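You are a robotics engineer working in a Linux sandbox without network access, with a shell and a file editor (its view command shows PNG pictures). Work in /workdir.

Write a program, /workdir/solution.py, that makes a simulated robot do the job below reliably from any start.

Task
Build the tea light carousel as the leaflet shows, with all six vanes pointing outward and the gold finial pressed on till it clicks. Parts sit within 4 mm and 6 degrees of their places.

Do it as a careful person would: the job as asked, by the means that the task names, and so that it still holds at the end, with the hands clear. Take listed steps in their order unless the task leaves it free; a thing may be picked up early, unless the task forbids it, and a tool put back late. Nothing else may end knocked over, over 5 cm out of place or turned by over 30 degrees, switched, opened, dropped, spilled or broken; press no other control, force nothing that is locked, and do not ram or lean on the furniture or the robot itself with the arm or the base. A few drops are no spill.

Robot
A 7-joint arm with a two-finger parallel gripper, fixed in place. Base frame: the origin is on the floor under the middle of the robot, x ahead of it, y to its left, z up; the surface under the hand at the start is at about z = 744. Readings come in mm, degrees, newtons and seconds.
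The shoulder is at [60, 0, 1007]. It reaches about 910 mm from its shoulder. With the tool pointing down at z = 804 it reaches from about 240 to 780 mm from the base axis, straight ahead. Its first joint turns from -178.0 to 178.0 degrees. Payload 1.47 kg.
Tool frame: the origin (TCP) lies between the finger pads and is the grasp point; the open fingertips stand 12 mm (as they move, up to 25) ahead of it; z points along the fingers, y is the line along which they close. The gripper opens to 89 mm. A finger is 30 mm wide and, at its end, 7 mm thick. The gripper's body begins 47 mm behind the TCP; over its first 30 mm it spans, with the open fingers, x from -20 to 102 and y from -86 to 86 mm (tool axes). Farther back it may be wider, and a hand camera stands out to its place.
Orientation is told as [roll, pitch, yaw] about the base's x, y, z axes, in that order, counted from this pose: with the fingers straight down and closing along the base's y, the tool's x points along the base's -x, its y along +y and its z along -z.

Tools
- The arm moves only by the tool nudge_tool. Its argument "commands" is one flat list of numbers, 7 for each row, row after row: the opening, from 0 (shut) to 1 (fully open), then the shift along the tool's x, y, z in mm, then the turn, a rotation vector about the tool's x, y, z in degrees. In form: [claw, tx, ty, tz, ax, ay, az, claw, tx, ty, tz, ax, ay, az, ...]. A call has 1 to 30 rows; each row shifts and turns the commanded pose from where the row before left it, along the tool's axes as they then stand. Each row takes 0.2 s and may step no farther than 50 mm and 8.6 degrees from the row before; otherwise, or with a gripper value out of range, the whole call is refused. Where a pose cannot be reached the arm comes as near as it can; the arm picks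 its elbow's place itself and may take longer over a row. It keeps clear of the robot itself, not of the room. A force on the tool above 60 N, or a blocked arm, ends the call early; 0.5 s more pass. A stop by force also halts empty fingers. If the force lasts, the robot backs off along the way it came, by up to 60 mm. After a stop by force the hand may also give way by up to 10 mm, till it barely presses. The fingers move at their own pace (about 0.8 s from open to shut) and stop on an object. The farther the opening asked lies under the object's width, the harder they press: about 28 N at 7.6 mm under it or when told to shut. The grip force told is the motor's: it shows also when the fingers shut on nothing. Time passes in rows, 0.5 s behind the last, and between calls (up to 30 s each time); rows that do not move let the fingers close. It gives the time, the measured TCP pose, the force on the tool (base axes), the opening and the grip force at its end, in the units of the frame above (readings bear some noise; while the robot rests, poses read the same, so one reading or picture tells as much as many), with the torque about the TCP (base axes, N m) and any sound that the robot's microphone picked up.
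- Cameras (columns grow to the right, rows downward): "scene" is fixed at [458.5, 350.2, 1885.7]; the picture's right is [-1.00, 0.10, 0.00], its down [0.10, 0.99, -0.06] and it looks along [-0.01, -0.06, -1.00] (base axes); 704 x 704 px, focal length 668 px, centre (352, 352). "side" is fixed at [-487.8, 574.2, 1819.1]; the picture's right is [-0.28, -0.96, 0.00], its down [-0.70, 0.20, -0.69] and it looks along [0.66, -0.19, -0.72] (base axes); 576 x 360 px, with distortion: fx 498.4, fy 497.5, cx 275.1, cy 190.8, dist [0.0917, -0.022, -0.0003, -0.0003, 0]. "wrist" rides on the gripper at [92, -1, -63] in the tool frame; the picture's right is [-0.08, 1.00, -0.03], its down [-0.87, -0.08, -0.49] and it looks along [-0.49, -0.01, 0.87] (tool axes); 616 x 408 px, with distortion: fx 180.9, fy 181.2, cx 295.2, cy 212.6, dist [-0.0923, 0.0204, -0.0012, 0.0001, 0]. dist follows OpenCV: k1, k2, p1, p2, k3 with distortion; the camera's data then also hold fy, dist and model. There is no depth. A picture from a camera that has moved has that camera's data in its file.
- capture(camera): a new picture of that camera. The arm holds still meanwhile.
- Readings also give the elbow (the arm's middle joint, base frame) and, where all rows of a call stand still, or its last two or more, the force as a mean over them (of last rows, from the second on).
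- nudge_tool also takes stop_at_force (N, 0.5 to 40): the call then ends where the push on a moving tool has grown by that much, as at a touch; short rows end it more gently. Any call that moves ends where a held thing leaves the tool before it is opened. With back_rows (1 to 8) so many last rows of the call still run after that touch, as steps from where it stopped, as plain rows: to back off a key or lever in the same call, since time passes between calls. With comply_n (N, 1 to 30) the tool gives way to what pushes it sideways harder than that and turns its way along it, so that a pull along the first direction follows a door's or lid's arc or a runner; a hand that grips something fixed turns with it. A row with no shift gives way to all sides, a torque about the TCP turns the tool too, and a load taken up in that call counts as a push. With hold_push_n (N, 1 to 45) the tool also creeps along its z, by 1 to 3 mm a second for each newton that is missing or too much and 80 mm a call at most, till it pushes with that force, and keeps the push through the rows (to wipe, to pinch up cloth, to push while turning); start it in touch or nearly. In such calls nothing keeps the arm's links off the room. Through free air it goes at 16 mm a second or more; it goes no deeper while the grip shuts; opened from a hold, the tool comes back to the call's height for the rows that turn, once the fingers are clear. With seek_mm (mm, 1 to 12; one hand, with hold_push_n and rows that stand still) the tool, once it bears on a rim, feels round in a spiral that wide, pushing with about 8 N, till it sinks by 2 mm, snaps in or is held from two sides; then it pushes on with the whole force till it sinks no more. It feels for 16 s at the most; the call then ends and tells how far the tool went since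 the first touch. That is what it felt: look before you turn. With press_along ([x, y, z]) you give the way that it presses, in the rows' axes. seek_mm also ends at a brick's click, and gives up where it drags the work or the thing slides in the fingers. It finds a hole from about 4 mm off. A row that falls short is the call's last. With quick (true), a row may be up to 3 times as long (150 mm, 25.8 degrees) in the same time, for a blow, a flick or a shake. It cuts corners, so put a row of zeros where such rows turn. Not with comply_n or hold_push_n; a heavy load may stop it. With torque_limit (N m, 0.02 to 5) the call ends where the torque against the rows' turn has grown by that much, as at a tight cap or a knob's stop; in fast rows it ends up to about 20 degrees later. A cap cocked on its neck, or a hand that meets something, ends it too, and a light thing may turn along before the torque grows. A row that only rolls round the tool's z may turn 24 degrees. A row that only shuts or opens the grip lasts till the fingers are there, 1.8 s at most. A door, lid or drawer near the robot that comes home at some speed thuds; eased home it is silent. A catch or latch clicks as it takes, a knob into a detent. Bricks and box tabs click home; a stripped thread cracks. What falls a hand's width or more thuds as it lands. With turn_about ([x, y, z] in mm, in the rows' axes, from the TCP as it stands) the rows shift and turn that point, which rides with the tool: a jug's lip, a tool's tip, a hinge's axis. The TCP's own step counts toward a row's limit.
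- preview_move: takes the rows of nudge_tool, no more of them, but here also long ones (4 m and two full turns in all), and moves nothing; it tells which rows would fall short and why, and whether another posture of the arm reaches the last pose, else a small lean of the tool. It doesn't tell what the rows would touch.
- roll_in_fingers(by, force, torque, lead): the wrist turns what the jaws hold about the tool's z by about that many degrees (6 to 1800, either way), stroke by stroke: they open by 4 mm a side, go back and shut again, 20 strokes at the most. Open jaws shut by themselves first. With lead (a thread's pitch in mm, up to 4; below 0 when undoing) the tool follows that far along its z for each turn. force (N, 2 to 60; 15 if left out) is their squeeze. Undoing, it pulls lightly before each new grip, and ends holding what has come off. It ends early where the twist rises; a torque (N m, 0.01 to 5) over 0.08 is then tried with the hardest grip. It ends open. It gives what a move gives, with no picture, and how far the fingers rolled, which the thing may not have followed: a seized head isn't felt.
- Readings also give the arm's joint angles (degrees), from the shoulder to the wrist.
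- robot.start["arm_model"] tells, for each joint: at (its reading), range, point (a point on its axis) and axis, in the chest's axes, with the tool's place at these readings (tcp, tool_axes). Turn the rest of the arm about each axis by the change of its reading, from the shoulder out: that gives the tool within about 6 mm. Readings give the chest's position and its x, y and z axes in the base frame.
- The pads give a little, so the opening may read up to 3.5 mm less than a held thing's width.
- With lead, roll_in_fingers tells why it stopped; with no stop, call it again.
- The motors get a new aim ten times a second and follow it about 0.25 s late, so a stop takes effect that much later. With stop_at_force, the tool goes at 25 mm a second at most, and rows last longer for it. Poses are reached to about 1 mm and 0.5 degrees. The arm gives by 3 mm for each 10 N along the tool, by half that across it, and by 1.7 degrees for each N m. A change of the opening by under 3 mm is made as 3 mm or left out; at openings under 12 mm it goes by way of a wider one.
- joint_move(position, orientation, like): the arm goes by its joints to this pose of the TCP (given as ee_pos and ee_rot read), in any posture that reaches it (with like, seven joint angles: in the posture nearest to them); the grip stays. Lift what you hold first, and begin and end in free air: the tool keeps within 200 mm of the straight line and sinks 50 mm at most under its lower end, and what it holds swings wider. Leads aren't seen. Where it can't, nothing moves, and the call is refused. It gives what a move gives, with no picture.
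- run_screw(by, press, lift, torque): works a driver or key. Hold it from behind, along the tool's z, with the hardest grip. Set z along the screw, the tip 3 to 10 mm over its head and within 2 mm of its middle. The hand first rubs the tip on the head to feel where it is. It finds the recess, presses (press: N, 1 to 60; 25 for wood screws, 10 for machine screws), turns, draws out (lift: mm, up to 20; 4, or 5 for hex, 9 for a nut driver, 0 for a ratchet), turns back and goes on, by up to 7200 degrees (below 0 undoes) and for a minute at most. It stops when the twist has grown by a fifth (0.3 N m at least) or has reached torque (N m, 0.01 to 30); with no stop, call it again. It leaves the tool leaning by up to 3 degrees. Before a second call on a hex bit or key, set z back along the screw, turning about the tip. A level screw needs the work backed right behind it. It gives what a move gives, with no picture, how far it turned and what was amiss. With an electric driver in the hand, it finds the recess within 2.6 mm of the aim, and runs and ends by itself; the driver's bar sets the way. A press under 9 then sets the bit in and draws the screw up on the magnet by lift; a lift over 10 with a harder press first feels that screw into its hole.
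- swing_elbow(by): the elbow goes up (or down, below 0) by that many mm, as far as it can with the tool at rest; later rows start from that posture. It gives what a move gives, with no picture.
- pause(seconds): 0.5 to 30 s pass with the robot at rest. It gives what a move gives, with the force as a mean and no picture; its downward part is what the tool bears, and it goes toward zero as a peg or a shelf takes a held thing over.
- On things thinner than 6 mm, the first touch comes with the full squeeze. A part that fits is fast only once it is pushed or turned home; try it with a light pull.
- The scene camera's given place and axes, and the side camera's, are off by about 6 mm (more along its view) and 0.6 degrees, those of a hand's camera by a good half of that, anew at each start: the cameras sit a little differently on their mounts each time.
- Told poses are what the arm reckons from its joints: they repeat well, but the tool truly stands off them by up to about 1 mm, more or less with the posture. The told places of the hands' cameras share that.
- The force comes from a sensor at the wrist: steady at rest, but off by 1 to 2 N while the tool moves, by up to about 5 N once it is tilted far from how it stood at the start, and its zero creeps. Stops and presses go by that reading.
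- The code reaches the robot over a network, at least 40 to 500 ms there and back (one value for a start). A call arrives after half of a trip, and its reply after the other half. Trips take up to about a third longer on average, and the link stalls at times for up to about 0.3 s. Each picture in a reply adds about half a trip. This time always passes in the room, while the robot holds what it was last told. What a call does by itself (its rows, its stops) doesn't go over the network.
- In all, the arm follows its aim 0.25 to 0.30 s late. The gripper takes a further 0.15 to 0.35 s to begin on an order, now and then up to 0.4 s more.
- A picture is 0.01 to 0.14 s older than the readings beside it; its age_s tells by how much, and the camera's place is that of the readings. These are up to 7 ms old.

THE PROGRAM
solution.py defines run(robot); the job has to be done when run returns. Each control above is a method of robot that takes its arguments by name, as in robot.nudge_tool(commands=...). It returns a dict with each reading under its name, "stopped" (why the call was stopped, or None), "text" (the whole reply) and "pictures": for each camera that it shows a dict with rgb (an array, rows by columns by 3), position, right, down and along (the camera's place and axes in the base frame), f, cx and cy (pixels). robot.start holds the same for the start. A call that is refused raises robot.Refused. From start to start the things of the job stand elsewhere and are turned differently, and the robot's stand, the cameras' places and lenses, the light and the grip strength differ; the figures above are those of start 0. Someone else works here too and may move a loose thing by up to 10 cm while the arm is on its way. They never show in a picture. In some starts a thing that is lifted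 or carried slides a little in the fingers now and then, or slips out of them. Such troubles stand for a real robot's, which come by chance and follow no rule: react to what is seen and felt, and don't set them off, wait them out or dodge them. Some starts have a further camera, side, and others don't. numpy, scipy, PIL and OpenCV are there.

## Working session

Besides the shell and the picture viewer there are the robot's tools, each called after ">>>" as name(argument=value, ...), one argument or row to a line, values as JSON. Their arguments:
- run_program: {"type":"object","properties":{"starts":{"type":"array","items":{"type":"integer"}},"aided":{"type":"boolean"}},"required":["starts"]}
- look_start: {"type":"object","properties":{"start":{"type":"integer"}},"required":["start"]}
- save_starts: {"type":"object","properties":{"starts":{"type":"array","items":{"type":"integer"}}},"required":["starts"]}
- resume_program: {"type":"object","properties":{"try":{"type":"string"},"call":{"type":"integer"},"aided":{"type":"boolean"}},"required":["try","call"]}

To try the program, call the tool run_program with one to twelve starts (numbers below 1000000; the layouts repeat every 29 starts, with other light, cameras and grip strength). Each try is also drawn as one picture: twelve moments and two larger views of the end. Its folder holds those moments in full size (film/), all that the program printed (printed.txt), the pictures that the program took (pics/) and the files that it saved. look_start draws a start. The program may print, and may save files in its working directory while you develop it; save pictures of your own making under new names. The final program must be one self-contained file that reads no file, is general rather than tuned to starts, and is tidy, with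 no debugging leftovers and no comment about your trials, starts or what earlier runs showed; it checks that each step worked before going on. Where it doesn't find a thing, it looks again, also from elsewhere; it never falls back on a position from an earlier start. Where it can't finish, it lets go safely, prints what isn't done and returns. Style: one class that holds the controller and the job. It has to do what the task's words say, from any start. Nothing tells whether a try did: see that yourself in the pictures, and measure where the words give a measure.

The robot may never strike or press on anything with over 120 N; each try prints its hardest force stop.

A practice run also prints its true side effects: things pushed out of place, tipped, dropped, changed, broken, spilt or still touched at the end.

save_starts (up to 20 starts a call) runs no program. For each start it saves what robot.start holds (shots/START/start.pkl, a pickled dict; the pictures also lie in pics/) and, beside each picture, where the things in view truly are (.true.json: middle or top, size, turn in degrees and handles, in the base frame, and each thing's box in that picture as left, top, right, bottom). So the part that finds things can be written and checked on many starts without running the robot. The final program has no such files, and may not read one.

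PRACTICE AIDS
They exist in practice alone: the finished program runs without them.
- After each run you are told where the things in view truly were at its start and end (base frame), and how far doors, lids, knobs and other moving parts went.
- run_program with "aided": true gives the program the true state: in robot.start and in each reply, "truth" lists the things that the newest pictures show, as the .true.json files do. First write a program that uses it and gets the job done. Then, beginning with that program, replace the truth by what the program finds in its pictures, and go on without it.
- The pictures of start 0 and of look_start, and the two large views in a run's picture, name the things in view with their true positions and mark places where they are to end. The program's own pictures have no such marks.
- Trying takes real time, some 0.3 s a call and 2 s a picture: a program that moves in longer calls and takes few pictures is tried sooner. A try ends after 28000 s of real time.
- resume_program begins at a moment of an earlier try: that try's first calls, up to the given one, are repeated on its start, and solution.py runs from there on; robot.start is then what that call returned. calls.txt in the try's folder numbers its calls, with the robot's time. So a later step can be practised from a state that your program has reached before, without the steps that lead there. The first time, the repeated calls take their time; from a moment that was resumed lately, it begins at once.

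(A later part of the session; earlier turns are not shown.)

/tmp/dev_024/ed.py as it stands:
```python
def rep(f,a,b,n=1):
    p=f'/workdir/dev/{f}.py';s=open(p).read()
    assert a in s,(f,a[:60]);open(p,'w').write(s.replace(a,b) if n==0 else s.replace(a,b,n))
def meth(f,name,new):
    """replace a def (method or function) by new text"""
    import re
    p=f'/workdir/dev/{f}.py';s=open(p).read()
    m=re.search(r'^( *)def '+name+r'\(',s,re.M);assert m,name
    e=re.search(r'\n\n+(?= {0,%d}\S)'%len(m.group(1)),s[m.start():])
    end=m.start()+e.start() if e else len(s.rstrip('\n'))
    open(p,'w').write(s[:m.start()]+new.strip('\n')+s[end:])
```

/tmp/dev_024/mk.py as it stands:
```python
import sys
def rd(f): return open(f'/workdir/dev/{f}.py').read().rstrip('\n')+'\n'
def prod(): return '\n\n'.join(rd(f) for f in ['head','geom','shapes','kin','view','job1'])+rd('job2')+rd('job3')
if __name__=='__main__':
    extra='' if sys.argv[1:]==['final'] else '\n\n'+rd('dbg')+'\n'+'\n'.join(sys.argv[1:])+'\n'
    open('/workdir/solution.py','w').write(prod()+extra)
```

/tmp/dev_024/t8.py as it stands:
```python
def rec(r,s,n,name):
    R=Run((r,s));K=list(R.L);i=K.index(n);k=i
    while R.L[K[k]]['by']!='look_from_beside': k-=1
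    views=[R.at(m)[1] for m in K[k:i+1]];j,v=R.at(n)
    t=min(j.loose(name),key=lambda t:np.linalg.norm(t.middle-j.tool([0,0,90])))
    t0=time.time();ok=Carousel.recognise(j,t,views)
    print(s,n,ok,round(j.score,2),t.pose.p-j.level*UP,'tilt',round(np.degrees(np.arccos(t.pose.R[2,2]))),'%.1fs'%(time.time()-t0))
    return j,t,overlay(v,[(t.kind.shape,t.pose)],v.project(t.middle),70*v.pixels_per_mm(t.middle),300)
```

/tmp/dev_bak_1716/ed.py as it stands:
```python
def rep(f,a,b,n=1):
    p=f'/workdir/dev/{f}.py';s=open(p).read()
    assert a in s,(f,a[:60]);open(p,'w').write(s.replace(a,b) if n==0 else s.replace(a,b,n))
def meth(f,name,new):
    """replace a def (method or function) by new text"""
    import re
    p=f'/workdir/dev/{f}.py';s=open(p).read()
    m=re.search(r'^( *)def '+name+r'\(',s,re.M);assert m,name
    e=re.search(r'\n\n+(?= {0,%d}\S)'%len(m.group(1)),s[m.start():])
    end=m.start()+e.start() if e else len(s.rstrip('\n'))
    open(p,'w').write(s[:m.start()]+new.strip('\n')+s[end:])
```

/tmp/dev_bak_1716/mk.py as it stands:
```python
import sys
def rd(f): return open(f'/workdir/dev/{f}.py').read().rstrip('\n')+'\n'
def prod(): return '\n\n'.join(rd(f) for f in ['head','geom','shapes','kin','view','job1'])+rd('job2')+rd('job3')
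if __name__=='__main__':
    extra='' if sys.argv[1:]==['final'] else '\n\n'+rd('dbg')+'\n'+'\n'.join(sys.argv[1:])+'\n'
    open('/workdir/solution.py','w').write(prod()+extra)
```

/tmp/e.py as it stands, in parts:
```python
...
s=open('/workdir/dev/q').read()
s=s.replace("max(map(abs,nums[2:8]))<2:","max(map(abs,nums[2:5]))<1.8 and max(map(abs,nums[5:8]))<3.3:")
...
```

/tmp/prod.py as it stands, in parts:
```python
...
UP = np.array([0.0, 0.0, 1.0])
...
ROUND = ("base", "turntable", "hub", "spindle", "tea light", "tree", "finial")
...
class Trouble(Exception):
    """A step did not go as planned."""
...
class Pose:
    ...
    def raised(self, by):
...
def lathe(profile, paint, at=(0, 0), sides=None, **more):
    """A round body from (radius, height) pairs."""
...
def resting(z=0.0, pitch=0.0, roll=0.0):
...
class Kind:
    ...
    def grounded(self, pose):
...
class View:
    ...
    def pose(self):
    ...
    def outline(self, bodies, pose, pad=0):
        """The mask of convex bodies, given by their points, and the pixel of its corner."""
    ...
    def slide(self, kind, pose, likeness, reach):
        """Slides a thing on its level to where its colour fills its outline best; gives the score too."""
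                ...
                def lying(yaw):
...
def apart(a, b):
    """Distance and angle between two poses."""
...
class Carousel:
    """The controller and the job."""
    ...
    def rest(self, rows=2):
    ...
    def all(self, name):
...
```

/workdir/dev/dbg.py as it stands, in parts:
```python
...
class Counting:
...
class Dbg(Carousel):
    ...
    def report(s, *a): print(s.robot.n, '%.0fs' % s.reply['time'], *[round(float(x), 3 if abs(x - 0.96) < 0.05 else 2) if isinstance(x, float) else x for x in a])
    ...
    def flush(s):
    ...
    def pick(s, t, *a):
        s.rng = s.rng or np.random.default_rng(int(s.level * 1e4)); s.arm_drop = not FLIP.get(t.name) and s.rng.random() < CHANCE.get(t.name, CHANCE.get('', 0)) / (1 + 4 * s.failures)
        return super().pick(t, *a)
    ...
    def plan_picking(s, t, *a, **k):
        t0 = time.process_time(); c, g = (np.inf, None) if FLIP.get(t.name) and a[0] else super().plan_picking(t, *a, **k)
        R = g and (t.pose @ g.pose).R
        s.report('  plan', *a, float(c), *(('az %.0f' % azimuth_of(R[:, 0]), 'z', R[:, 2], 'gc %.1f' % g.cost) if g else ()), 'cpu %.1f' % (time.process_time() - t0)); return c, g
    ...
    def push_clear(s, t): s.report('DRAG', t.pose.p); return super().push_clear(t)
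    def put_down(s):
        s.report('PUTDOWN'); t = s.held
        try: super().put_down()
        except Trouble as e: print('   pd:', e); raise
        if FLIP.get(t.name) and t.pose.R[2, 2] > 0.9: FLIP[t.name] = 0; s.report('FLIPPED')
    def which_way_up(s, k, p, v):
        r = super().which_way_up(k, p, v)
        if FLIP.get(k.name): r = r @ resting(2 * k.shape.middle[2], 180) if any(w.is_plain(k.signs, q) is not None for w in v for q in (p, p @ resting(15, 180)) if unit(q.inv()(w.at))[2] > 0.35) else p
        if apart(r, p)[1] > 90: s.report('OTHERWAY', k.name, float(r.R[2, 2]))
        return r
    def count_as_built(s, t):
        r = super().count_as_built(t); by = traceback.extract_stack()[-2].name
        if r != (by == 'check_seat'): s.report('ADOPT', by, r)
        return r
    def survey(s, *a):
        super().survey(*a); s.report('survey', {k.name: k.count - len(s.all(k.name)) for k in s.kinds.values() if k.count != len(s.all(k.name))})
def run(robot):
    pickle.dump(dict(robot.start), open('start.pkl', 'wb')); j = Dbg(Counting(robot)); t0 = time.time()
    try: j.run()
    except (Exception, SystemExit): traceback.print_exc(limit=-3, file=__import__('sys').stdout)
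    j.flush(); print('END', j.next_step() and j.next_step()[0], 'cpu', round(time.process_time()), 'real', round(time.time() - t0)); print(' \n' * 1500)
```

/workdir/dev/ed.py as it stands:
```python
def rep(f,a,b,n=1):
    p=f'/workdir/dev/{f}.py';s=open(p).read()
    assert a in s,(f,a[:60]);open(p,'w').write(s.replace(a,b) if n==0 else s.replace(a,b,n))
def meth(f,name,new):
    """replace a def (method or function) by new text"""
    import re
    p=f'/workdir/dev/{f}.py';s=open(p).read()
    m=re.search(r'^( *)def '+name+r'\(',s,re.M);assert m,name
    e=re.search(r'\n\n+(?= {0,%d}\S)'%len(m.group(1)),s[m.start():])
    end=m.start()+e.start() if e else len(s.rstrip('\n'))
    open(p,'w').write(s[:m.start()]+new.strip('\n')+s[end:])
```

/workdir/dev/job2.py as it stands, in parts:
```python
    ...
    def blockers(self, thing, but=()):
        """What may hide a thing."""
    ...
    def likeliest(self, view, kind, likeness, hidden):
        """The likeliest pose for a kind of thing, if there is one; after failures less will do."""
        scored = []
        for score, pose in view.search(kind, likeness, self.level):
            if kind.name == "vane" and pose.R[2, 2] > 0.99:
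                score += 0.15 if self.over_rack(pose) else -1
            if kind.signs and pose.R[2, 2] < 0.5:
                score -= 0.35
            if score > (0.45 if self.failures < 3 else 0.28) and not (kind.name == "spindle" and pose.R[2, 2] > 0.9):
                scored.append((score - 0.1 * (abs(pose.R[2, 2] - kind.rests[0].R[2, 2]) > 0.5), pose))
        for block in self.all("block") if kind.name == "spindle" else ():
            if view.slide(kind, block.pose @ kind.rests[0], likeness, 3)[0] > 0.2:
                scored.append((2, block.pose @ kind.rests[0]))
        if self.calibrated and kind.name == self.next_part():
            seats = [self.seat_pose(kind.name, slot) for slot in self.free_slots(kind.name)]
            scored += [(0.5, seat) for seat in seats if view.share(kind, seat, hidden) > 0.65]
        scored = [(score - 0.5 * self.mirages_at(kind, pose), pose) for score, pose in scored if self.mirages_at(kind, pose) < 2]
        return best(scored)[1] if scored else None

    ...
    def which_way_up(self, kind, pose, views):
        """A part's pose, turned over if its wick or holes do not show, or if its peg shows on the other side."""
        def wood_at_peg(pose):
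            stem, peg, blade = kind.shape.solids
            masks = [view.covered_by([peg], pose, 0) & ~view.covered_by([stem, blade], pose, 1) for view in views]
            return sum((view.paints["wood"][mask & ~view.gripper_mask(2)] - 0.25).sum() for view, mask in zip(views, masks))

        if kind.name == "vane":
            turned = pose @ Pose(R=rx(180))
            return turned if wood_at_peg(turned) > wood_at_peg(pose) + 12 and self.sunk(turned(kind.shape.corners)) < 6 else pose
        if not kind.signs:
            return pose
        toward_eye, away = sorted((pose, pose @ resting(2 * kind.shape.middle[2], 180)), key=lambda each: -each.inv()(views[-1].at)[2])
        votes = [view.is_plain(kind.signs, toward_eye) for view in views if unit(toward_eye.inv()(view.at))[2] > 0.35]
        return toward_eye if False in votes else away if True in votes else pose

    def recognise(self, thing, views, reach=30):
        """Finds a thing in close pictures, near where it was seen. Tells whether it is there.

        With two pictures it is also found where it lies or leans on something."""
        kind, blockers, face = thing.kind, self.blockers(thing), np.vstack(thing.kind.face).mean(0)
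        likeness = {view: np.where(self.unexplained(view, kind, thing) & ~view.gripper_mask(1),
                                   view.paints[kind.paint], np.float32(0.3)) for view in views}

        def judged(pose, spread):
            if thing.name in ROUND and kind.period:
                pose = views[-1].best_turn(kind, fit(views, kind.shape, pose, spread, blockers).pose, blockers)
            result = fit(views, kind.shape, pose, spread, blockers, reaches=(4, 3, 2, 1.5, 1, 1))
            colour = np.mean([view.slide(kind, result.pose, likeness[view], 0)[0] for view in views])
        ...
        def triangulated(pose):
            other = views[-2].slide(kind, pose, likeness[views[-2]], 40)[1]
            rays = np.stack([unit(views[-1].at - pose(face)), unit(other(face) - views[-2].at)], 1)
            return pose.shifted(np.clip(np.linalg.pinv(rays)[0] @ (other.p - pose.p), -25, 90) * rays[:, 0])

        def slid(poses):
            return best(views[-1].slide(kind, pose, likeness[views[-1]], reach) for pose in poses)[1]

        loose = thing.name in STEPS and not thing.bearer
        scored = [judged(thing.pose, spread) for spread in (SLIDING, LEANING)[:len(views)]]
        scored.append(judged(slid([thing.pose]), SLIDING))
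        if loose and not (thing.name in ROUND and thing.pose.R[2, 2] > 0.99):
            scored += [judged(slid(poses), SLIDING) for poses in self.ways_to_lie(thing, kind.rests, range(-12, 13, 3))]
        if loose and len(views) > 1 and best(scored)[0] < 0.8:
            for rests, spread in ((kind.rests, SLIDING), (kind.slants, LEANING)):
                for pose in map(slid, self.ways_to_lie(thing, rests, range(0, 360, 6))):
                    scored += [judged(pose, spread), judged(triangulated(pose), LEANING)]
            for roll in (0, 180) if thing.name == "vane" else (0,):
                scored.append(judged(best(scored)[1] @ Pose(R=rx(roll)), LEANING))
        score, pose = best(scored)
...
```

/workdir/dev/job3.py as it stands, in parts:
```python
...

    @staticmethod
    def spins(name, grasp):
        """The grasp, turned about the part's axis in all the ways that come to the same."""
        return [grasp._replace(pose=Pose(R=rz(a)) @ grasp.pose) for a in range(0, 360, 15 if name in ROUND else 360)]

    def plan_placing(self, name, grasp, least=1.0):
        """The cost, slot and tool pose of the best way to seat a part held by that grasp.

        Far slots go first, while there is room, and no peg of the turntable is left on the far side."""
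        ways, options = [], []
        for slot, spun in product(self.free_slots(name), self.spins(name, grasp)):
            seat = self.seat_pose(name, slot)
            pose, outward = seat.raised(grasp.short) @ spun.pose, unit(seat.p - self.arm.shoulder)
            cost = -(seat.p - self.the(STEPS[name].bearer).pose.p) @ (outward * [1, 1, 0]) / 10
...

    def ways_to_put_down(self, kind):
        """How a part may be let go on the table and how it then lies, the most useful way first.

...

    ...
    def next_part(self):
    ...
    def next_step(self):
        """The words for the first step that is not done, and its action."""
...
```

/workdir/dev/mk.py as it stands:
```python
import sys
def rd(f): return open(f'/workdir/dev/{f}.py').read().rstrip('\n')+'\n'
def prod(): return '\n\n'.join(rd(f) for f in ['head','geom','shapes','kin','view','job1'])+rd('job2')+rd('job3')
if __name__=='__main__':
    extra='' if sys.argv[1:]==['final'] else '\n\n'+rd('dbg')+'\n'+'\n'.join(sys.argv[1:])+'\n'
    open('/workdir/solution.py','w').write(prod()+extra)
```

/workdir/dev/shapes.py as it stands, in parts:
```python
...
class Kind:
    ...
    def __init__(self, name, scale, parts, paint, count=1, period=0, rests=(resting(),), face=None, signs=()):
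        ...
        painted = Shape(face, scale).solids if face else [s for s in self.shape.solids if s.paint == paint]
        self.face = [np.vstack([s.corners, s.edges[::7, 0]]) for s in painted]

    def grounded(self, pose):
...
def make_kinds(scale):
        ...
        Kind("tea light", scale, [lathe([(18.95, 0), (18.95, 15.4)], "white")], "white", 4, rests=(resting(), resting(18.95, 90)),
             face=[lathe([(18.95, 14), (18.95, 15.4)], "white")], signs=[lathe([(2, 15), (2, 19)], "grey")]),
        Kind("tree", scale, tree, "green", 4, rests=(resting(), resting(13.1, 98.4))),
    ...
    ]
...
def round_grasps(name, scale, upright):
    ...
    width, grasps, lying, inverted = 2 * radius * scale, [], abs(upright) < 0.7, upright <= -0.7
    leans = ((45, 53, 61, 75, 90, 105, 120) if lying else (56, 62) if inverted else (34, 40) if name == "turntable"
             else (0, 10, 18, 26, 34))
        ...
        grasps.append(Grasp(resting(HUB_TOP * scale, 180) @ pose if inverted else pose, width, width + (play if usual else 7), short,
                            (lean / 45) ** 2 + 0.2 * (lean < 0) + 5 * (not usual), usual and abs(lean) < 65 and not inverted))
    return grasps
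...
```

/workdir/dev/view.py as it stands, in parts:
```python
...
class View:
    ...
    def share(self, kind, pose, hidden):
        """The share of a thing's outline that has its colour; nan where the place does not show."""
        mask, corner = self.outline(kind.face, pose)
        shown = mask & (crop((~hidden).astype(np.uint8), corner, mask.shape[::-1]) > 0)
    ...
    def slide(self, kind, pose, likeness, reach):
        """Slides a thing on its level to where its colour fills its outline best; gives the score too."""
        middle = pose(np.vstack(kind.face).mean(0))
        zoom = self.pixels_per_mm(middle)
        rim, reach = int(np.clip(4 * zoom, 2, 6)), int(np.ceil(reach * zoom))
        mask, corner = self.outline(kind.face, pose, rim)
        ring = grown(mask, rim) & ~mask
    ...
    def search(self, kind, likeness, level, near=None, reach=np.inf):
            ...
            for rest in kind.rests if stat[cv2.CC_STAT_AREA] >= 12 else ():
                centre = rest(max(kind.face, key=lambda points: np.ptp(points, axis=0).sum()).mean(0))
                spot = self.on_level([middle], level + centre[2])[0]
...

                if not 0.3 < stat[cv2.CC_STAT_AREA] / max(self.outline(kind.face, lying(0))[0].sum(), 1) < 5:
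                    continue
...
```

>>> run_program(
  starts=[33,35,38,40,41,42],
)

```text
start 33: the program ran to its end; ended at 476 s after 260 calls; force stops 0; side effects: none; picture: runs/025_start33/film.png
truly, at the start (base frame, mm): carousel base middle [595.0, 297.0, 755.0], turned -50.0 degrees; tea light middle [708.0, 19.0, 738.0], turned 155.0 degrees; tea light middle [301.0, 267.0, 738.0], turned 11.0 degrees; tea light middle [781.0, -103.0, 738.0], turned 23.0 degrees; tea light middle [371.0, 223.0, 738.0], turned 124.0 degrees; carousel spindle middle [642.0, 141.0, 837.0], turned -31.0 degrees; turntable middle [270.0, 366.0, 744.0], turned -26.0 degrees; fir tree middle [778.0, 188.0, 759.0], turned 85.0 degrees; fir tree middle [494.0, -21.0, 759.0], turned -60.0 degrees; fir tree middle [584.0, -18.0, 759.0], turned -98.0 degrees; fir tree middle [416.0, 75.0, 759.0], turned -173.0 degrees; vane hub middle [434.0, 263.0, 738.0], turned 150.0 degrees; wooden vane middle [407.0, 637.0, 737.0], turned 73.0 degrees; wooden vane middle [122.0, 578.0, 738.0], turned -69.0 degrees; wooden vane middle [271.0, 752.0, 737.0], turned 71.0 degrees; wooden vane middle [236.0, 504.0, 737.0], turned 35.0 degrees
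truly, at the end (base frame, mm):

start 35: the program ran to its end; ended at 426 s after 216 calls; force stops 0; side effects: none; picture: runs/025_start35/film.png
truly, at the start (base frame, mm): carousel base middle [495.0, 78.0, 764.0], turned -79.0 degrees; tea light middle [444.0, -261.0, 748.0], turned -9.0 degrees; tea light middle [381.0, -187.0, 748.0], turned -73.0 degrees; tea light middle [352.0, -97.0, 748.0], turned 45.0 degrees; tea light middle [632.0, -342.0, 748.0], turned -64.0 degrees; carousel spindle middle [572.0, -147.0, 842.0], turned -48.0 degrees; turntable middle [324.0, 248.0, 753.0], turned 151.0 degrees; fir tree middle [676.0, -185.0, 767.0], turned -83.0 degrees; fir tree middle [680.0, -12.0, 767.0], turned 68.0 degrees; fir tree middle [628.0, 92.0, 767.0], turned 133.0 degrees; fir tree middle [462.0, -391.0, 767.0], turned -117.0 degrees; vane hub middle [305.0, -312.0, 748.0], turned 54.0 degrees; wooden vane middle [680.0, 390.0, 747.0], turned -66.0 degrees; wooden vane middle [496.0, 609.0, 747.0], turned 135.0 degrees; wooden vane middle [557.0, 390.0, 765.0], turned 0.0 degrees; wooden vane middle [575.0, 297.0, 747.0], turned 109.0 degrees
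truly, at the end (base frame, mm): carousel base middle [495.0, 78.0, 764.0], turned -79.0 degrees; tea light middle [432.0, -215.0, 758.0], turned 165.0 degrees; tea light middle [539.0, -274.0, 758.0], turned 0.0 degrees; tea light middle [366.0, -421.0, 758.0], turned 150.0 degrees; tea light middle [632.0, -342.0, 748.0], turned -64.0 degrees; carousel spindle middle [572.0, -147.0, 842.0], turned -48.0 degrees; turntable middle [324.0, 248.0, 753.0], turned 151.0 degrees; fir tree middle [676.0, -185.0, 767.0], turned -83.0 degrees; fir tree middle [680.0, -12.0, 767.0], turned 68.0 degrees; fir tree middle [628.0, 92.0, 767.0], turned 133.0 degrees; fir tree middle [462.0, -391.0, 767.0], turned -117.0 degrees; vane hub middle [305.0, -312.0, 748.0], turned 54.0 degrees; wooden vane middle [680.0, 390.0, 747.0], turned -66.0 degrees; wooden vane middle [496.0, 609.0, 747.0], turned 135.0 degrees; wooden vane middle [557.0, 390.0, 765.0], turned 0.0 degrees; wooden vane middle [575.0, 297.0, 747.0], turned 109.0 degrees

start 38: the program ran to its end; ended at 605 s after 350 calls; force stops 0; side effects: none; picture: runs/025_start38/film.png
truly, at the start (base frame, mm): carousel base middle [532.0, -116.0, 754.0], turned 75.0 degrees; tea light middle [350.0, -168.0, 739.0], turned 33.0 degrees; tea light middle [327.0, -385.0, 739.0], turned -79.0 degrees; tea light middle [586.0, -527.0, 739.0], turned -110.0 degrees; tea light middle [600.0, -256.0, 739.0], turned -118.0 degrees; carousel spindle middle [470.0, -274.0, 833.0], turned -49.0 degrees; turntable middle [354.0, -70.0, 744.0], turned -17.0 degrees; fir tree middle [543.0, -371.0, 758.0], turned -162.0 degrees; fir tree middle [332.0, -297.0, 758.0], turned -116.0 degrees; fir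 tree middle [564.0, -418.0, 758.0], turned 113.0 degrees; fir tree middle [757.0, -440.0, 758.0], turned -64.0 degrees; vane hub middle [299.0, 158.0, 739.0], turned 101.0 degrees; wooden vane middle [520.0, 382.0, 738.0], turned -115.0 degrees; wooden vane middle [365.0, 391.0, 738.0], turned 112.0 degrees; wooden vane middle [363.0, 213.0, 738.0], turned 165.0 degrees; wooden vane middle [602.0, 163.0, 738.0], turned 42.0 degrees
truly, at the end (base frame, mm): carousel base middle [532.0, -116.0, 754.0], turned 75.0 degrees; tea light middle [333.0, -513.0, 749.0], turned 135.0 degrees; tea light middle [346.0, -393.0, 749.0], turned 136.0 degrees; tea light middle [365.0, -421.0, 748.0], turned 167.0 degrees; tea light middle [431.0, -444.0, 749.0], turned 149.0 degrees; carousel spindle middle [470.0, -274.0, 833.0], turned -49.0 degrees; turntable middle [354.0, -70.0, 744.0], turned -17.0 degrees; fir tree middle [543.0, -371.0, 758.0], turned -162.0 degrees; fir tree middle [332.0, -297.0, 758.0], turned -116.0 degrees; fir tree middle [564.0, -418.0, 758.0], turned 113.0 degrees; fir tree middle [757.0, -440.0, 758.0], turned -64.0 degrees; vane hub middle [299.0, 158.0, 739.0], turned 101.0 degrees; wooden vane middle [520.0, 382.0, 738.0], turned -115.0 degrees; wooden vane middle [365.0, 391.0, 738.0], turned 112.0 degrees; wooden vane middle [363.0, 213.0, 738.0], turned 165.0 degrees; wooden vane middle [602.0, 163.0, 738.0], turned 42.0 degrees

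start 40: the program ran to its end; ended at 563 s after 341 calls; force stops 0; side effects: none; picture: runs/025_start40/film.png
truly, at the start (base frame, mm): carousel base middle [469.0, -152.0, 758.0], turned 5.0 degrees; tea light middle [314.0, -263.0, 742.0], turned 178.0 degrees; tea light middle [415.0, -377.0, 742.0], turned -108.0 degrees; tea light middle [522.0, -462.0, 742.0], turned 15.0 degrees; tea light middle [392.0, -302.0, 742.0], turned -74.0 degrees; carousel spindle middle [563.0, -336.0, 839.0], turned 158.0 degrees; turntable middle [350.0, 40.0, 747.0], turned 56.0 degrees; fir tree middle [619.0, -496.0, 762.0], turned 14.0 degrees; fir tree middle [309.0, -413.0, 762.0], turned -131.0 degrees; fir tree middle [349.0, -366.0, 762.0], turned 81.0 degrees; fir tree middle [640.0, -444.0, 762.0], turned -109.0 degrees; vane hub middle [324.0, 218.0, 742.0], turned 149.0 degrees; wooden vane middle [644.0, 263.0, 741.0], turned -22.0 degrees; wooden vane middle [346.0, 362.0, 742.0], turned 67.0 degrees; wooden vane middle [730.0, 172.0, 741.0], turned -27.0 degrees; wooden vane middle [540.0, 143.0, 760.0], turned -15.0 degrees
truly, at the end (base frame, mm): carousel base middle [469.0, -152.0, 758.0], turned 5.0 degrees; tea light middle [464.0, 417.0, 752.0], turned 135.0 degrees; tea light middle [415.0, -377.0, 742.0], turned -108.0 degrees; tea light middle [436.0, -544.0, 742.0], turned 163.0 degrees; tea light middle [374.0, -500.0, 752.0], turned -45.0 degrees; carousel spindle middle [563.0, -336.0, 839.0], turned 158.0 degrees; turntable middle [350.0, 40.0, 747.0], turned 56.0 degrees; fir tree middle [619.0, -496.0, 762.0], turned 14.0 degrees; fir tree middle [309.0, -413.0, 762.0], turned -131.0 degrees; fir tree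 middle [349.0, -366.0, 762.0], turned 81.0 degrees; fir tree middle [640.0, -444.0, 762.0], turned -109.0 degrees; vane hub middle [324.0, 218.0, 742.0], turned 149.0 degrees; wooden vane middle [644.0, 263.0, 741.0], turned -22.0 degrees; wooden vane middle [346.0, 362.0, 742.0], turned 67.0 degrees; wooden vane middle [730.0, 172.0, 741.0], turned -27.0 degrees; wooden vane middle [540.0, 143.0, 760.0], turned -15.0 degrees

start 41: the program ran to its end; ended at 372 s after 205 calls; force stops 0; side effects: none; picture: runs/025_start41/film.png
truly, at the start (base frame, mm): carousel base middle [497.0, -88.0, 764.0], turned 69.0 degrees; tea light middle [509.0, -431.0, 748.0], turned -102.0 degrees; tea light middle [460.0, -411.0, 748.0], turned -38.0 degrees; tea light middle [281.0, -229.0, 748.0], turned 42.0 degrees; tea light middle [416.0, 157.0, 748.0], turned 145.0 degrees; carousel spindle middle [489.0, -324.0, 846.0], turned -138.0 degrees; turntable middle [337.0, 102.0, 754.0], turned -179.0 degrees; fir tree middle [281.0, -443.0, 768.0], turned -65.0 degrees; fir tree middle [305.0, -396.0, 768.0], turned 37.0 degrees; fir tree middle [330.0, -286.0, 768.0], turned -166.0 degrees; fir tree middle [491.0, -254.0, 768.0], turned 174.0 degrees; vane hub middle [379.0, -593.0, 748.0], turned 153.0 degrees; wooden vane middle [587.0, 347.0, 747.0], turned 164.0 degrees; wooden vane middle [691.0, 77.0, 747.0], turned -44.0 degrees; wooden vane middle [353.0, 271.0, 747.0], turned 24.0 degrees; wooden vane middle [406.0, 360.0, 747.0], turned 151.0 degrees
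truly, at the end (base frame, mm): carousel base middle [497.0, -88.0, 764.0], turned 69.0 degrees; tea light middle [509.0, -431.0, 748.0], turned -102.0 degrees; tea light middle [460.0, -411.0, 748.0], turned -38.0 degrees; tea light middle [296.0, -530.0, 759.0], turned 135.0 degrees; tea light middle [458.0, 231.0, 758.0], turned -135.0 degrees; carousel spindle middle [489.0, -324.0, 846.0], turned -138.0 degrees; turntable middle [337.0, 102.0, 754.0], turned -179.0 degrees; fir tree middle [281.0, -443.0, 768.0], turned -65.0 degrees; fir tree middle [305.0, -396.0, 768.0], turned 37.0 degrees; fir tree middle [330.0, -286.0, 768.0], turned -166.0 degrees; fir tree middle [491.0, -254.0, 768.0], turned 174.0 degrees; vane hub middle [379.0, -593.0, 748.0], turned 153.0 degrees; wooden vane middle [587.0, 347.0, 747.0], turned 164.0 degrees; wooden vane middle [691.0, 77.0, 747.0], turned -44.0 degrees; wooden vane middle [353.0, 271.0, 747.0], turned 24.0 degrees; wooden vane middle [406.0, 360.0, 747.0], turned 151.0 degrees

start 42: the program ran to its end; ended at 485 s after 300 calls; force stops 0; side effects: none; picture: runs/025_start42/film.png
truly, at the start (base frame, mm): carousel base middle [531.0, 353.0, 771.0], turned 45.0 degrees; tea light middle [764.0, -89.0, 755.0], turned 42.0 degrees; tea light middle [253.0, 456.0, 755.0], turned 98.0 degrees; tea light middle [706.0, 36.0, 755.0], turned 146.0 degrees; tea light middle [439.0, 182.0, 755.0], turned 135.0 degrees; carousel spindle middle [704.0, 236.0, 853.0], turned -100.0 degrees; turntable middle [279.0, 296.0, 760.0], turned 25.0 degrees; fir tree middle [476.0, 141.0, 775.0], turned -19.0 degrees; fir tree middle [656.0, 120.0, 775.0], turned -34.0 degrees; fir tree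 middle [650.0, 171.0, 775.0], turned 54.0 degrees; fir tree middle [832.0, 286.0, 775.0], turned 23.0 degrees; vane hub middle [571.0, 73.0, 755.0], turned 140.0 degrees; wooden vane middle [175.0, 716.0, 754.0], turned 36.0 degrees; wooden vane middle [465.0, 528.0, 754.0], turned -81.0 degrees; wooden vane middle [337.0, 633.0, 754.0], turned 163.0 degrees; wooden vane middle [176.0, 394.0, 754.0], turned -50.0 degrees
truly, at the end (base frame, mm): carousel base middle [531.0, 353.0, 771.0], turned 45.0 degrees; tea light middle [434.0, 214.0, 765.0], turned -164.0 degrees; tea light middle [253.0, 456.0, 755.0], turned 98.0 degrees; tea light middle [638.0, 19.0, 765.0], turned 30.0 degrees; tea light middle [555.0, 161.0, 765.0], turned -150.0 degrees; carousel spindle middle [704.0, 236.0, 853.0], turned -100.0 degrees; turntable middle [279.0, 296.0, 760.0], turned 25.0 degrees; fir tree middle [476.0, 141.0, 775.0], turned -19.0 degrees; fir tree middle [656.0, 120.0, 775.0], turned -34.0 degrees; fir tree middle [650.0, 171.0, 775.0], turned 54.0 degrees; fir tree middle [832.0, 286.0, 775.0], turned 23.0 degrees; vane hub middle [571.0, 73.0, 755.0], turned 140.0 degrees; wooden vane middle [175.0, 716.0, 754.0], turned 36.0 degrees; wooden vane middle [465.0, 528.0, 754.0], turned -81.0 degrees; wooden vane middle [337.0, 633.0, 754.0], turned 163.0 degrees; wooden vane middle [176.0, 394.0, 754.0], turned -50.0 degrees
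```

```bash
cd /workdir; dev/q 025 | cut -c1-220 | head -120
```

```text
## 025_start33
tea 30 OTHERWAY tea light -1.0
tea 32 OTHERWAY tea light -1.0
tea 38 PD; tea 51 OTHERWAY tea light -1.0
tea 54 OTHERWAY tea light -1.0
tea 60 PD; tea 77 PD; tea 94 PD; tea 111 PD; tea 128 PD; tea 179 survey {'tea light': 2}
tea tea light (4 to go): a tea light was not found.
tea 214 survey {'tea light': 2}
tea 222 OTHERWAY tea light -0.99
tea 231 PD; tea 242 OTHERWAY tea light -1.0
tea 245 OTHERWAY tea light -1.0
tea 253 PD; tea Not done: tea light (4 to go) and the steps after it.
tea END tea light (4 to go) cpu 61 real 434
## 025_start35
tea 27 OTHERWAY tea light -1.0
tea 30 OTHERWAY tea light -1.0
tea 36 PD; tea 47 OTHERWAY tea light -1.0
tea 49 OTHERWAY tea light -1.0
tea 55 PD; tea 66 OTHERWAY tea light -1.0
tea 71 OTHERWAY tea light -1.0
tea 77 PD; tea 88 recognise tea light {} True 0.59 [ 417. -183. 759.] [-2.87 -0.24 -0. ] 0.0
tea 94 PD; tea 105 OTHERWAY tea light 0.0
tea 105 recognise tea light {} True 0.58 [ 431. -209. 759.] [ 0.9 13.37 -0. ] 0.0
tea 109 OTHERWAY tea light -0.0
tea 109 recognise tea light {} True 0.53 [ 428. -222. 759.] [ -3.78 -13.73 -0.01] -0.0
tea 118 PD; tea 135 PD; tea 146 recognise tea light {} True 0.6 [ 435. -224. 759.] [ 4.05 -1.88 -0.01] -0.0
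tea 152 PD; tea 163 OTHERWAY tea light 0.0
tea 163 recognise tea light {} True 0.58 [ 428. -208. 759.] [-2.44 13.4 -0. ] 0.0
tea 167 OTHERWAY tea light -0.0
tea 167 recognise tea light {} True 0.52 [ 425. -222. 759.] [ -3.52 -13.87 -0.05] -0.0
tea 176 PD; tea 193 PD; tea 210 PD; tea Not done: tea light (4 to go) and the steps after it.
tea END tea light (4 to go) cpu 57 real 386
## 025_start38
tea 31 OTHERWAY tea light -1.0
tea 34 OTHERWAY tea light -1.0
tea 40 PD; tea 53 OTHERWAY tea light -1.0
tea 58 OTHERWAY tea light -1.0
tea 64 PD; tea 76 OTHERWAY tea light -1.0
tea 81 OTHERWAY tea light -1.0
tea 87 PD; tea tea light (4 to go): a tea light is not where it was seen.
tea 133 survey {'tea light': 3}
tea tea light (4 to go): a tea light was not found.
tea 169 survey {'tea light': 3}
tea 176 OTHERWAY tea light -1.0
tea 180 OTHERWAY tea light -1.0
tea 186 PD; tea tea light (4 to go): the arm did not get through (out of reach).
tea 237 survey {'tea light': 4}
tea tea light (4 to go): a tea light was not found.
tea 274 survey {'tea light': 4}
tea tea light (4 to go): a tea light was not found.
tea 310 survey {'tea light': 4}
tea tea light (4 to go): a tea light was not found.
tea 347 survey {'tea light': 2}
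tea Not done: tea light (4 to go) and the steps after it.
tea END tea light (4 to go) cpu 70 real 508
## 025_start40
tea 25 OTHERWAY tea light -1.0
tea 30 OTHERWAY tea light -1.0
tea 36 PD; tea 46 OTHERWAY tea light -1.0
tea 51 OTHERWAY tea light -1.0
tea 57 PD; tea 75 PD; tea 86 OTHERWAY tea light -1.0
tea tea light (4 to go): a tea light is not where it was seen.
tea 128 survey {'tea light': 2}
tea tea light (4 to go): a tea light was not found.
tea 165 survey {'tea light': 2}
tea 173 OTHERWAY tea light -1.0
tea 175 OTHERWAY tea light -1.0
tea 183 PD; tea 186 feel False off [ 0.09 0.66 35.9 ] F [0.1, -0.3, -0.6]
tea 193 recognise tea light {} False 0.2 [ 375. -492. 753.] [0. 0. 0.] 0.0
tea tea light (4 to go): a tea light is not where it was seen.
tea 232 recognise tea light {} False 0.19 [ 372. -510. 735.] [0. 0. 0.] 1.0
tea tea light (4 to go): a tea light is not where it was seen.
tea tea light (4 to go): a tea light is not where it was seen.
tea 294 OTHERWAY tea light 1.0
tea 298 OTHERWAY tea light -1.0
tea 303 feel False off [ 0.46 -1.04 5.17] F [0.8, -0.2, -0.2]
tea tea light (4 to go): the fingers met something on their way to the tea light.
tea Not done: tea light (4 to go) and the steps after it.
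tea END tea light (4 to go) cpu 68 real 482
## 025_start41
tea 27 OTHERWAY tea light -1.0
tea 30 OTHERWAY tea light -1.0
tea 36 PD; tea 50 OTHERWAY tea light -1.0
tea 53 OTHERWAY tea light -1.0
tea 61 PD; tea 78 PD; tea 96 PD; tea 113 PD; tea 130 PD; tea 141 recognise tea light {} True 0.74 [469. 228. 759.] [ 4.84 3.36 -0. ] 0.0
tea 147 PD; tea 164 PD; tea 181 PD; tea 198 PD; tea Not done: tea light (4 to go) and the steps after it.
tea END tea light (4 to go) cpu 56 real 356
## 025_start42
tea 29 OTHERWAY tea light -1.0
tea 33 OTHERWAY tea light -1.0
tea 39 PD; tea 49 OTHERWAY tea light -1.0
tea tea light (4 to go): a vane is not where it was seen.
tea 76 survey {'tea light': 1}
tea tea light (4 to go): a tea light was not found.
tea 106 survey {'tea light': 1}
tea 112 OTHERWAY tea light -1.0
tea 114 OTHERWAY tea light -1.0
tea 120 PD; tea 132 recognise tea light {} False 0.32 [643. 14. 766.] [0. 0. 0.] 0.0
tea tea light (4 to go): a tea light is not where it was seen.
tea 159 survey {'tea light': 1}
tea 168 OTHERWAY tea light -1.0
tea 173 recognise tea light {} True 0.43 [764. -88. 762.] [ 0.01 -0. 0.01] -1.0
tea tea light (4 to go): a tea light is not where it was seen.
tea 196 OTHERWAY tea light -1.0
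tea 200 OTHERWAY tea light -1.0
tea 208 PD; tea 219 recognise tea light {} False 0.13 [635. -1. 747.] [0. 0. 0.] 1.0
tea tea light (4 to go): a tea light is not where it was seen.
tea 238 recognise tea light {} False 0.12 [415. 207. 747.] [0. 0. 0.] 1.0
tea tea light (4 to go): a tea light is not where it was seen.
tea 265 survey {'tea light': 1}
tea 271 recognise tea light {} False 0.18 [556. 159. 747.] [0. 0. 0.] 1.0
tea tea light (4 to go): a tea light is not where it was seen.
tea 298 survey {'tea light': 1}
tea Not done: tea light (4 to go) and the steps after it.
tea END tea light (4 to go) cpu 61 real 415
```

```bash
cd /workdir; dev/x "
ims=[]
for s,P3 in ((38,[(333,-513,749),(346,-393,749),(431,-444,749)]),(42,[(434,214,765),(638,19,765)]),(40,[(464,417,752)])):
  R=Run((25,s));n=max(n for n,e in R.L.items() if e['cam']=='scene');N=[n for n,e in R.L.items() if e['cam']=='scene'][-2]
  j,v=R.at(N);w=copy.copy(v);w.rgb=lab(v)[:,:,::-1].astype(np.float32)
  for p in P3: c=v.project(np.array(p,float));ims+=[overlay(x,[],c,30,190) for x in (v,w)]
for s,n in ((35,88),(35,105),(41,141),(42,132)):
  j,v=Run((25,s)).at(n);t=min(j.all('tea light'),key=lambda t:np.linalg.norm(t.middle-j.tool([0,0,60])));ims.append(overlay(v,[],v.project(t.middle),45,190))
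cv2.imwrite('v/a.png',mont(ims,8))"
```

```text
(no output)
```

View /workdir/v/a.png

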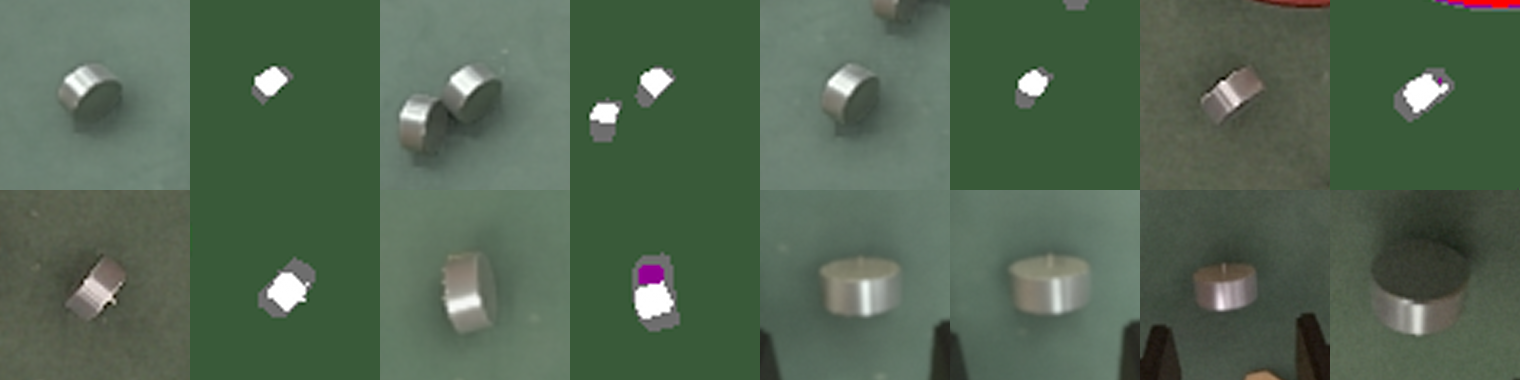

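```bash
cd /workdir; grep -n "\.face\b" dev/{view,job1,job2,job3,shapes}.py | cut -c1-170; python3 - <<'E'
exec(open('dev/ed.py').read())
rep('shapes','''        self.face = [np.vstack([s.corners, s.edges[::7, 0]]) for s in painted]
''','''        self.patches = [np.vstack([s.corners, s.edges[::7, 0]]) for s in painted]

    def face(self, pose):
        """The convex patches, as points, that show the thing's colour. A tea light is bright only where it faces up."""
        if self.name != "tea light":
            return self.patches
        heights = self.shape.corners @ (np.sign(pose.R[2, 2]) * UP if abs(pose.R[2, 2]) > 0.4 else pose.R[2])
        return [self.shape.corners[heights > heights.max() - 4]]
''')
rep('shapes','''             face=[lathe([(18.95, 14), (18.95, 15.4)], "white")], signs''','''             signs''')
rep('view','self.outline(kind.face, pose)','self.outline(kind.face(pose), pose)')
rep('view','pose(np.vstack(kind.face).mean(0))','pose(np.vstack(kind.face(pose)).mean(0))')
rep('view','self.outline(kind.face, pose, rim)','self.outline(kind.face(pose), pose, rim)')
rep('view','rest(max(kind.face, key','rest(max(kind.face(rest), key')
rep('view','self.outline(kind.face, lying(0))','self.outline(kind.face(rest), lying(0))')
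rep('job2','kind, blockers, face = thing.kind, self.blockers(thing), np.vstack(thing.kind.face).mean(0)','kind, blockers = thing.kind, self.blockers(thing)')
rep('job2','''            other = views[-2].slide(kind, pose, likeness[views[-2]], 40)[1]
''','''            other, face = views[-2].slide(kind, pose, likeness[views[-2]], 40)[1], np.vstack(kind.face(pose)).mean(0)
''')
rep('job2','pose @ resting(2 * kind.shape.middle[2], 180))','pose @ resting(2 * kind.shape.middle[2], roll=180))')
rep('job2','''            if kind.signs and pose.R[2, 2] < 0.5:
                score -= 0.35
''','''            if kind.signs and pose.R[2, 2] < 0.5:
                score -= 0.15 if self.failures else 1
''')
rep('job2','if loose and not (thing.name in ROUND and thing.pose.R[2, 2] > 0.99):','if loose and not (thing.name in ROUND and abs(thing.pose.R[2, 2]) > 0.999):')
meth('job3','ways_to_put_down','''
    @staticmethod
    def ways_to_put_down(kind):
        """How a part may be let go over the table and how it then lies; those that leave it upright come first.

        A part that the hand cannot turn far enough is let go aslant, so that it tips the rest of the way."""
        rests = [rest for rest in kind.rests if kind.grounded(rest).p[2] > rest.p[2] - 3]
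        aslant = {"vane": product([0], (35, 42, 50, 58, 66, 72), [-30]), "spindle": product([0], (80, 70, 60, 50), [0])}
        ways = [(rest, rest) for rest in rests]
        for height, pitch, roll in product(range(0, 71, 14), (30, 54), [0]) if kind.signs else aslant.get(kind.name, ()):
            ways.append((kind.grounded(resting(0, pitch, roll)).raised(height), rests[0]))
        return sorted(ways, key=lambda way: -round(way[1].R[2, 2]))
''')
rep('shapes','else (56, 62) if inverted','else (52, 58, 64) if inverted')
rep('shapes','(lean / 45) ** 2 + 0.2 * (lean < 0) + 5 * (not usual)','(100 / lean if inverted else lean / 45) ** 2 + 0.2 * (lean < 0) + 5 * (not usual)')
meth('dbg','put_down','''
    def put_down(s):
        s.report('PUTDOWN'); t = s.held; side = t is s.flip and int(s.level * 1000) % 3 == 0
        if side: s.ways_to_put_down = lambda k: Carousel.ways_to_put_down(k)[-1:]
        try: super().put_down()
        except Trouble as e: print('   pd:', e); raise
        if t is s.flip:
            s.flip = None; s.report('FLIPPED', side); s.__dict__.pop('ways_to_put_down', None); s.things.remove(t); raise Trouble('test')
    flip = None
    def approach(s, t, *a):
        if FLIP.pop(t.name, 0): s.flip = t
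        return super().approach(t, *a)
    def which_way_up(s, k, p, v):
        r = super().which_way_up(k, p, v)
        if s.flip: r = r @ resting(2 * k.shape.middle[2], 180)
        elif apart(r, p)[1] > 90: s.report('OTHERWAY', k.name, float(r.R[2, 2]))
        return r
    def count_as_built(s, t):
        r = super().count_as_built(t); by = traceback.extract_stack()[-2].name
        if r != (by == 'check_seat'): s.report('ADOPT', by, r)
        return r
    def survey(s, *a):
        super().survey(*a); s.report('survey', {k.name: k.count - len(s.all(k.name)) for k in s.kinds.values() if k.count != len(s.all(k.name))})
def run(robot):
    pickle.dump(dict(robot.start), open('start.pkl', 'wb')); j = Dbg(Counting(robot)); t0 = time.time()
    try: j.run()
    except (Exception, SystemExit): traceback.print_exc(limit=-3, file=__import__('sys').stdout)
    j.flush(); print('END', j.next_step() and j.next_step()[0], 'cpu', round(time.process_time()), 'real', round(time.time() - t0)); print(' \\n' * 1500)
''')
rep('dbg','if FLIP.get(t.name) and a[0] else','if t is s.flip and a[0] else')
rep('dbg','not FLIP.get(t.name) and s.rng','t is not s.flip and s.rng')
E
tail -32 dev/dbg.py | cut -c1-60 | head -8; dev/x "
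exec(open('dev/t10.py').read())
for s in (38,42,40):
  R=Run((25,s));N=[n for n,e in R.L.items() if e['cam']=='scene'][-2];j,v=R.at(N);j.failures=1;j.things=[t for t in j.things if t.name!='tea light']
  j.read_table(v,j.hidden_by_robot(v,j.joints));print([(t.middle.round(),round(t.pose.R[2,2]),round(azimuth_of(t.pose.R[:,2]))) for t in j.all('tea light')])
exec(open('dev/t8.py').read())
ims=[rec(25,*a,'tea light')[2] for a in ((35,88),(35,105),(41,141),(42,132),(42,219),(42,238),(42,271),(40,232))]
cv2.imwrite('v/a.png',cv2.resize(mont(ims,8),None,fx=0.62,fy=0.62,interpolation=cv2.INTER_AREA))"
```

```text
dev/view.py:152:        mask, corner = self.outline(kind.face, pose)
dev/view.py:167:        middle = pose(np.vstack(kind.face).mean(0))
dev/view.py:170:        mask, corner = self.outline(kind.face, pose, rim)
dev/view.py:230:                centre = rest(max(kind.face, key=lambda points: np.ptp(points, axis=0).sum()).mean(0))
dev/view.py:238:                if not 0.3 < stat[cv2.CC_STAT_AREA] / max(self.outline(kind.face, lying(0))[0].sum(), 1) < 5:
dev/job2.py:246:        kind, blockers, face = thing.kind, self.blockers(thing), np.vstack(thing.kind.face).mean(0)
dev/shapes.py:22:        self.face = [np.vstack([s.corners, s.edges[::7, 0]]) for s in painted]
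    def build_in(s, name):
        s.report('=====', name)
        if name == UPTO: raise SystemExit
        return super().build_in(name)
    def push_clear(s, t): s.report('DRAG', t.pose.p); return
    def put_down(s):
        s.report('PUTDOWN'); t = s.held; side = t is s.flip 
        if side: s.ways_to_put_down = lambda k: Carousel.way
[]
[(array([252., 456., 755.]), 1, -105), (array([553., 159., 766.]), 0, 120), (array([636.,  17., 766.]), 0, 118)]
[(array([ 415., -378.,  742.]), 1, 55), (array([ 436., -544.,  742.]), 1, 124), (array([ 373., -499.,  753.]), 0, 45)]
88 0s OTHERWAY tea light -0.0
35 88 True 0.62 [ 416.74 -168.46   17.55] tilt 90 0.5s
35 105 True 0.6 [ 427.65 -222.27   17.55] tilt 90 0.5s
141 0s OTHERWAY tea light -0.0
41 141 True 0.78 [457.74 238.33  18.52] tilt 90 0.5s
42 132 True 0.49 [641.47  12.88  18.64] tilt 90 0.6s
42 219 True 0.69 [641.84  12.13  18.63] tilt 90 0.5s
42 238 False 0.18 [415.35 206.57  -0.  ] tilt 0 0.5s
42 271 False 0.25 [556.28 159.46  -0.  ] tilt 0 0.6s
40 232 True 0.55 [ 369.36 -504.83   18.55] tilt 90 0.6s
```

View /workdir/v/a.png

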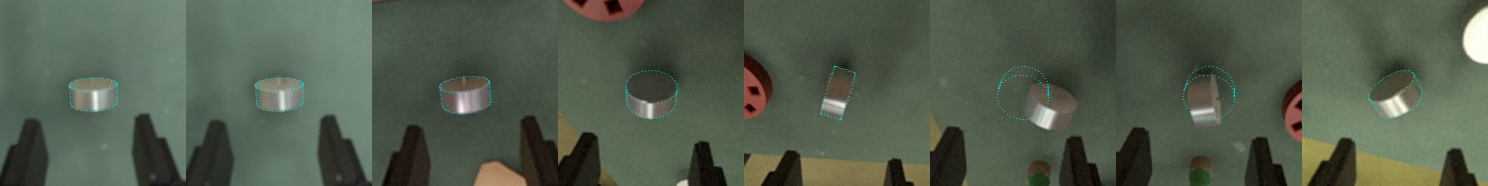

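```bash
cd /workdir; python3 - <<'E'
exec(open('dev/ed.py').read())
rep('shapes','heights.max() - 4]','heights.max() - 2.5]')
rep('job2','''            if kind.signs and pose.R[2, 2] < 0.5:
                score -= 0.15 if self.failures else 1
''','''            if kind.signs and pose.R[2, 2] < 0.5 and not (self.failures and kind.name == self.next_part()):
                continue
''')
E
dev/x "
for s in (38,42,40,35,41):
  R=Run((25,s));N=[n for n,e in R.L.items() if e['cam']=='scene'][-2];j,v=R.at(N);j.failures=1;j.things=[t for t in j.things if t.name!='tea light']
  j.read_table(v,j.hidden_by_robot(v,j.joints));print([(*t.middle.round().tolist(),round(t.pose.R[2,2]),round(azimuth_of(t.pose.R[:,2]))) for t in j.all('tea light')])
"; python3 dev/mk.py "CHANCE={'tea light':0.25,'spindle':1,'hub':0.6,'turntable':0.8};FUSE={'spindle':(3,45)};FLIP={'tea light':1,'hub':1};SKIP=('tree',);UPTO='finial';TRIES=10"
```

```text
[(344.0, -394.0, 749.0, 0, 45), (330.0, -516.0, 749.0, 0, 35), (430.0, -446.0, 749.0, 0, 57), (365.0, -424.0, 749.0, 0, 75)]
[(252.0, 456.0, 755.0, 1, -105), (632.0, 15.0, 766.0, 0, 117), (551.0, 158.0, 766.0, 0, 120), (431.0, 213.0, 766.0, 0, 106)]
[(415.0, -378.0, 742.0, 1, 55), (436.0, -544.0, 742.0, 1, 124), (370.0, -496.0, 753.0, 0, 39), (461.0, 423.0, 753.0, 0, 147)]
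[(450.0, -247.0, 748.0, 1, 113), (638.0, -327.0, 748.0, 1, 120), (386.0, -173.0, 748.0, 1, 119), (357.0, -84.0, 748.0, 1, 129)]
[(449.0, -416.0, 748.0, 1, 162), (407.0, 156.0, 748.0, 1, -168), (498.0, -436.0, 748.0, 1, -4), (270.0, -232.0, 748.0, 1, -88)]
```

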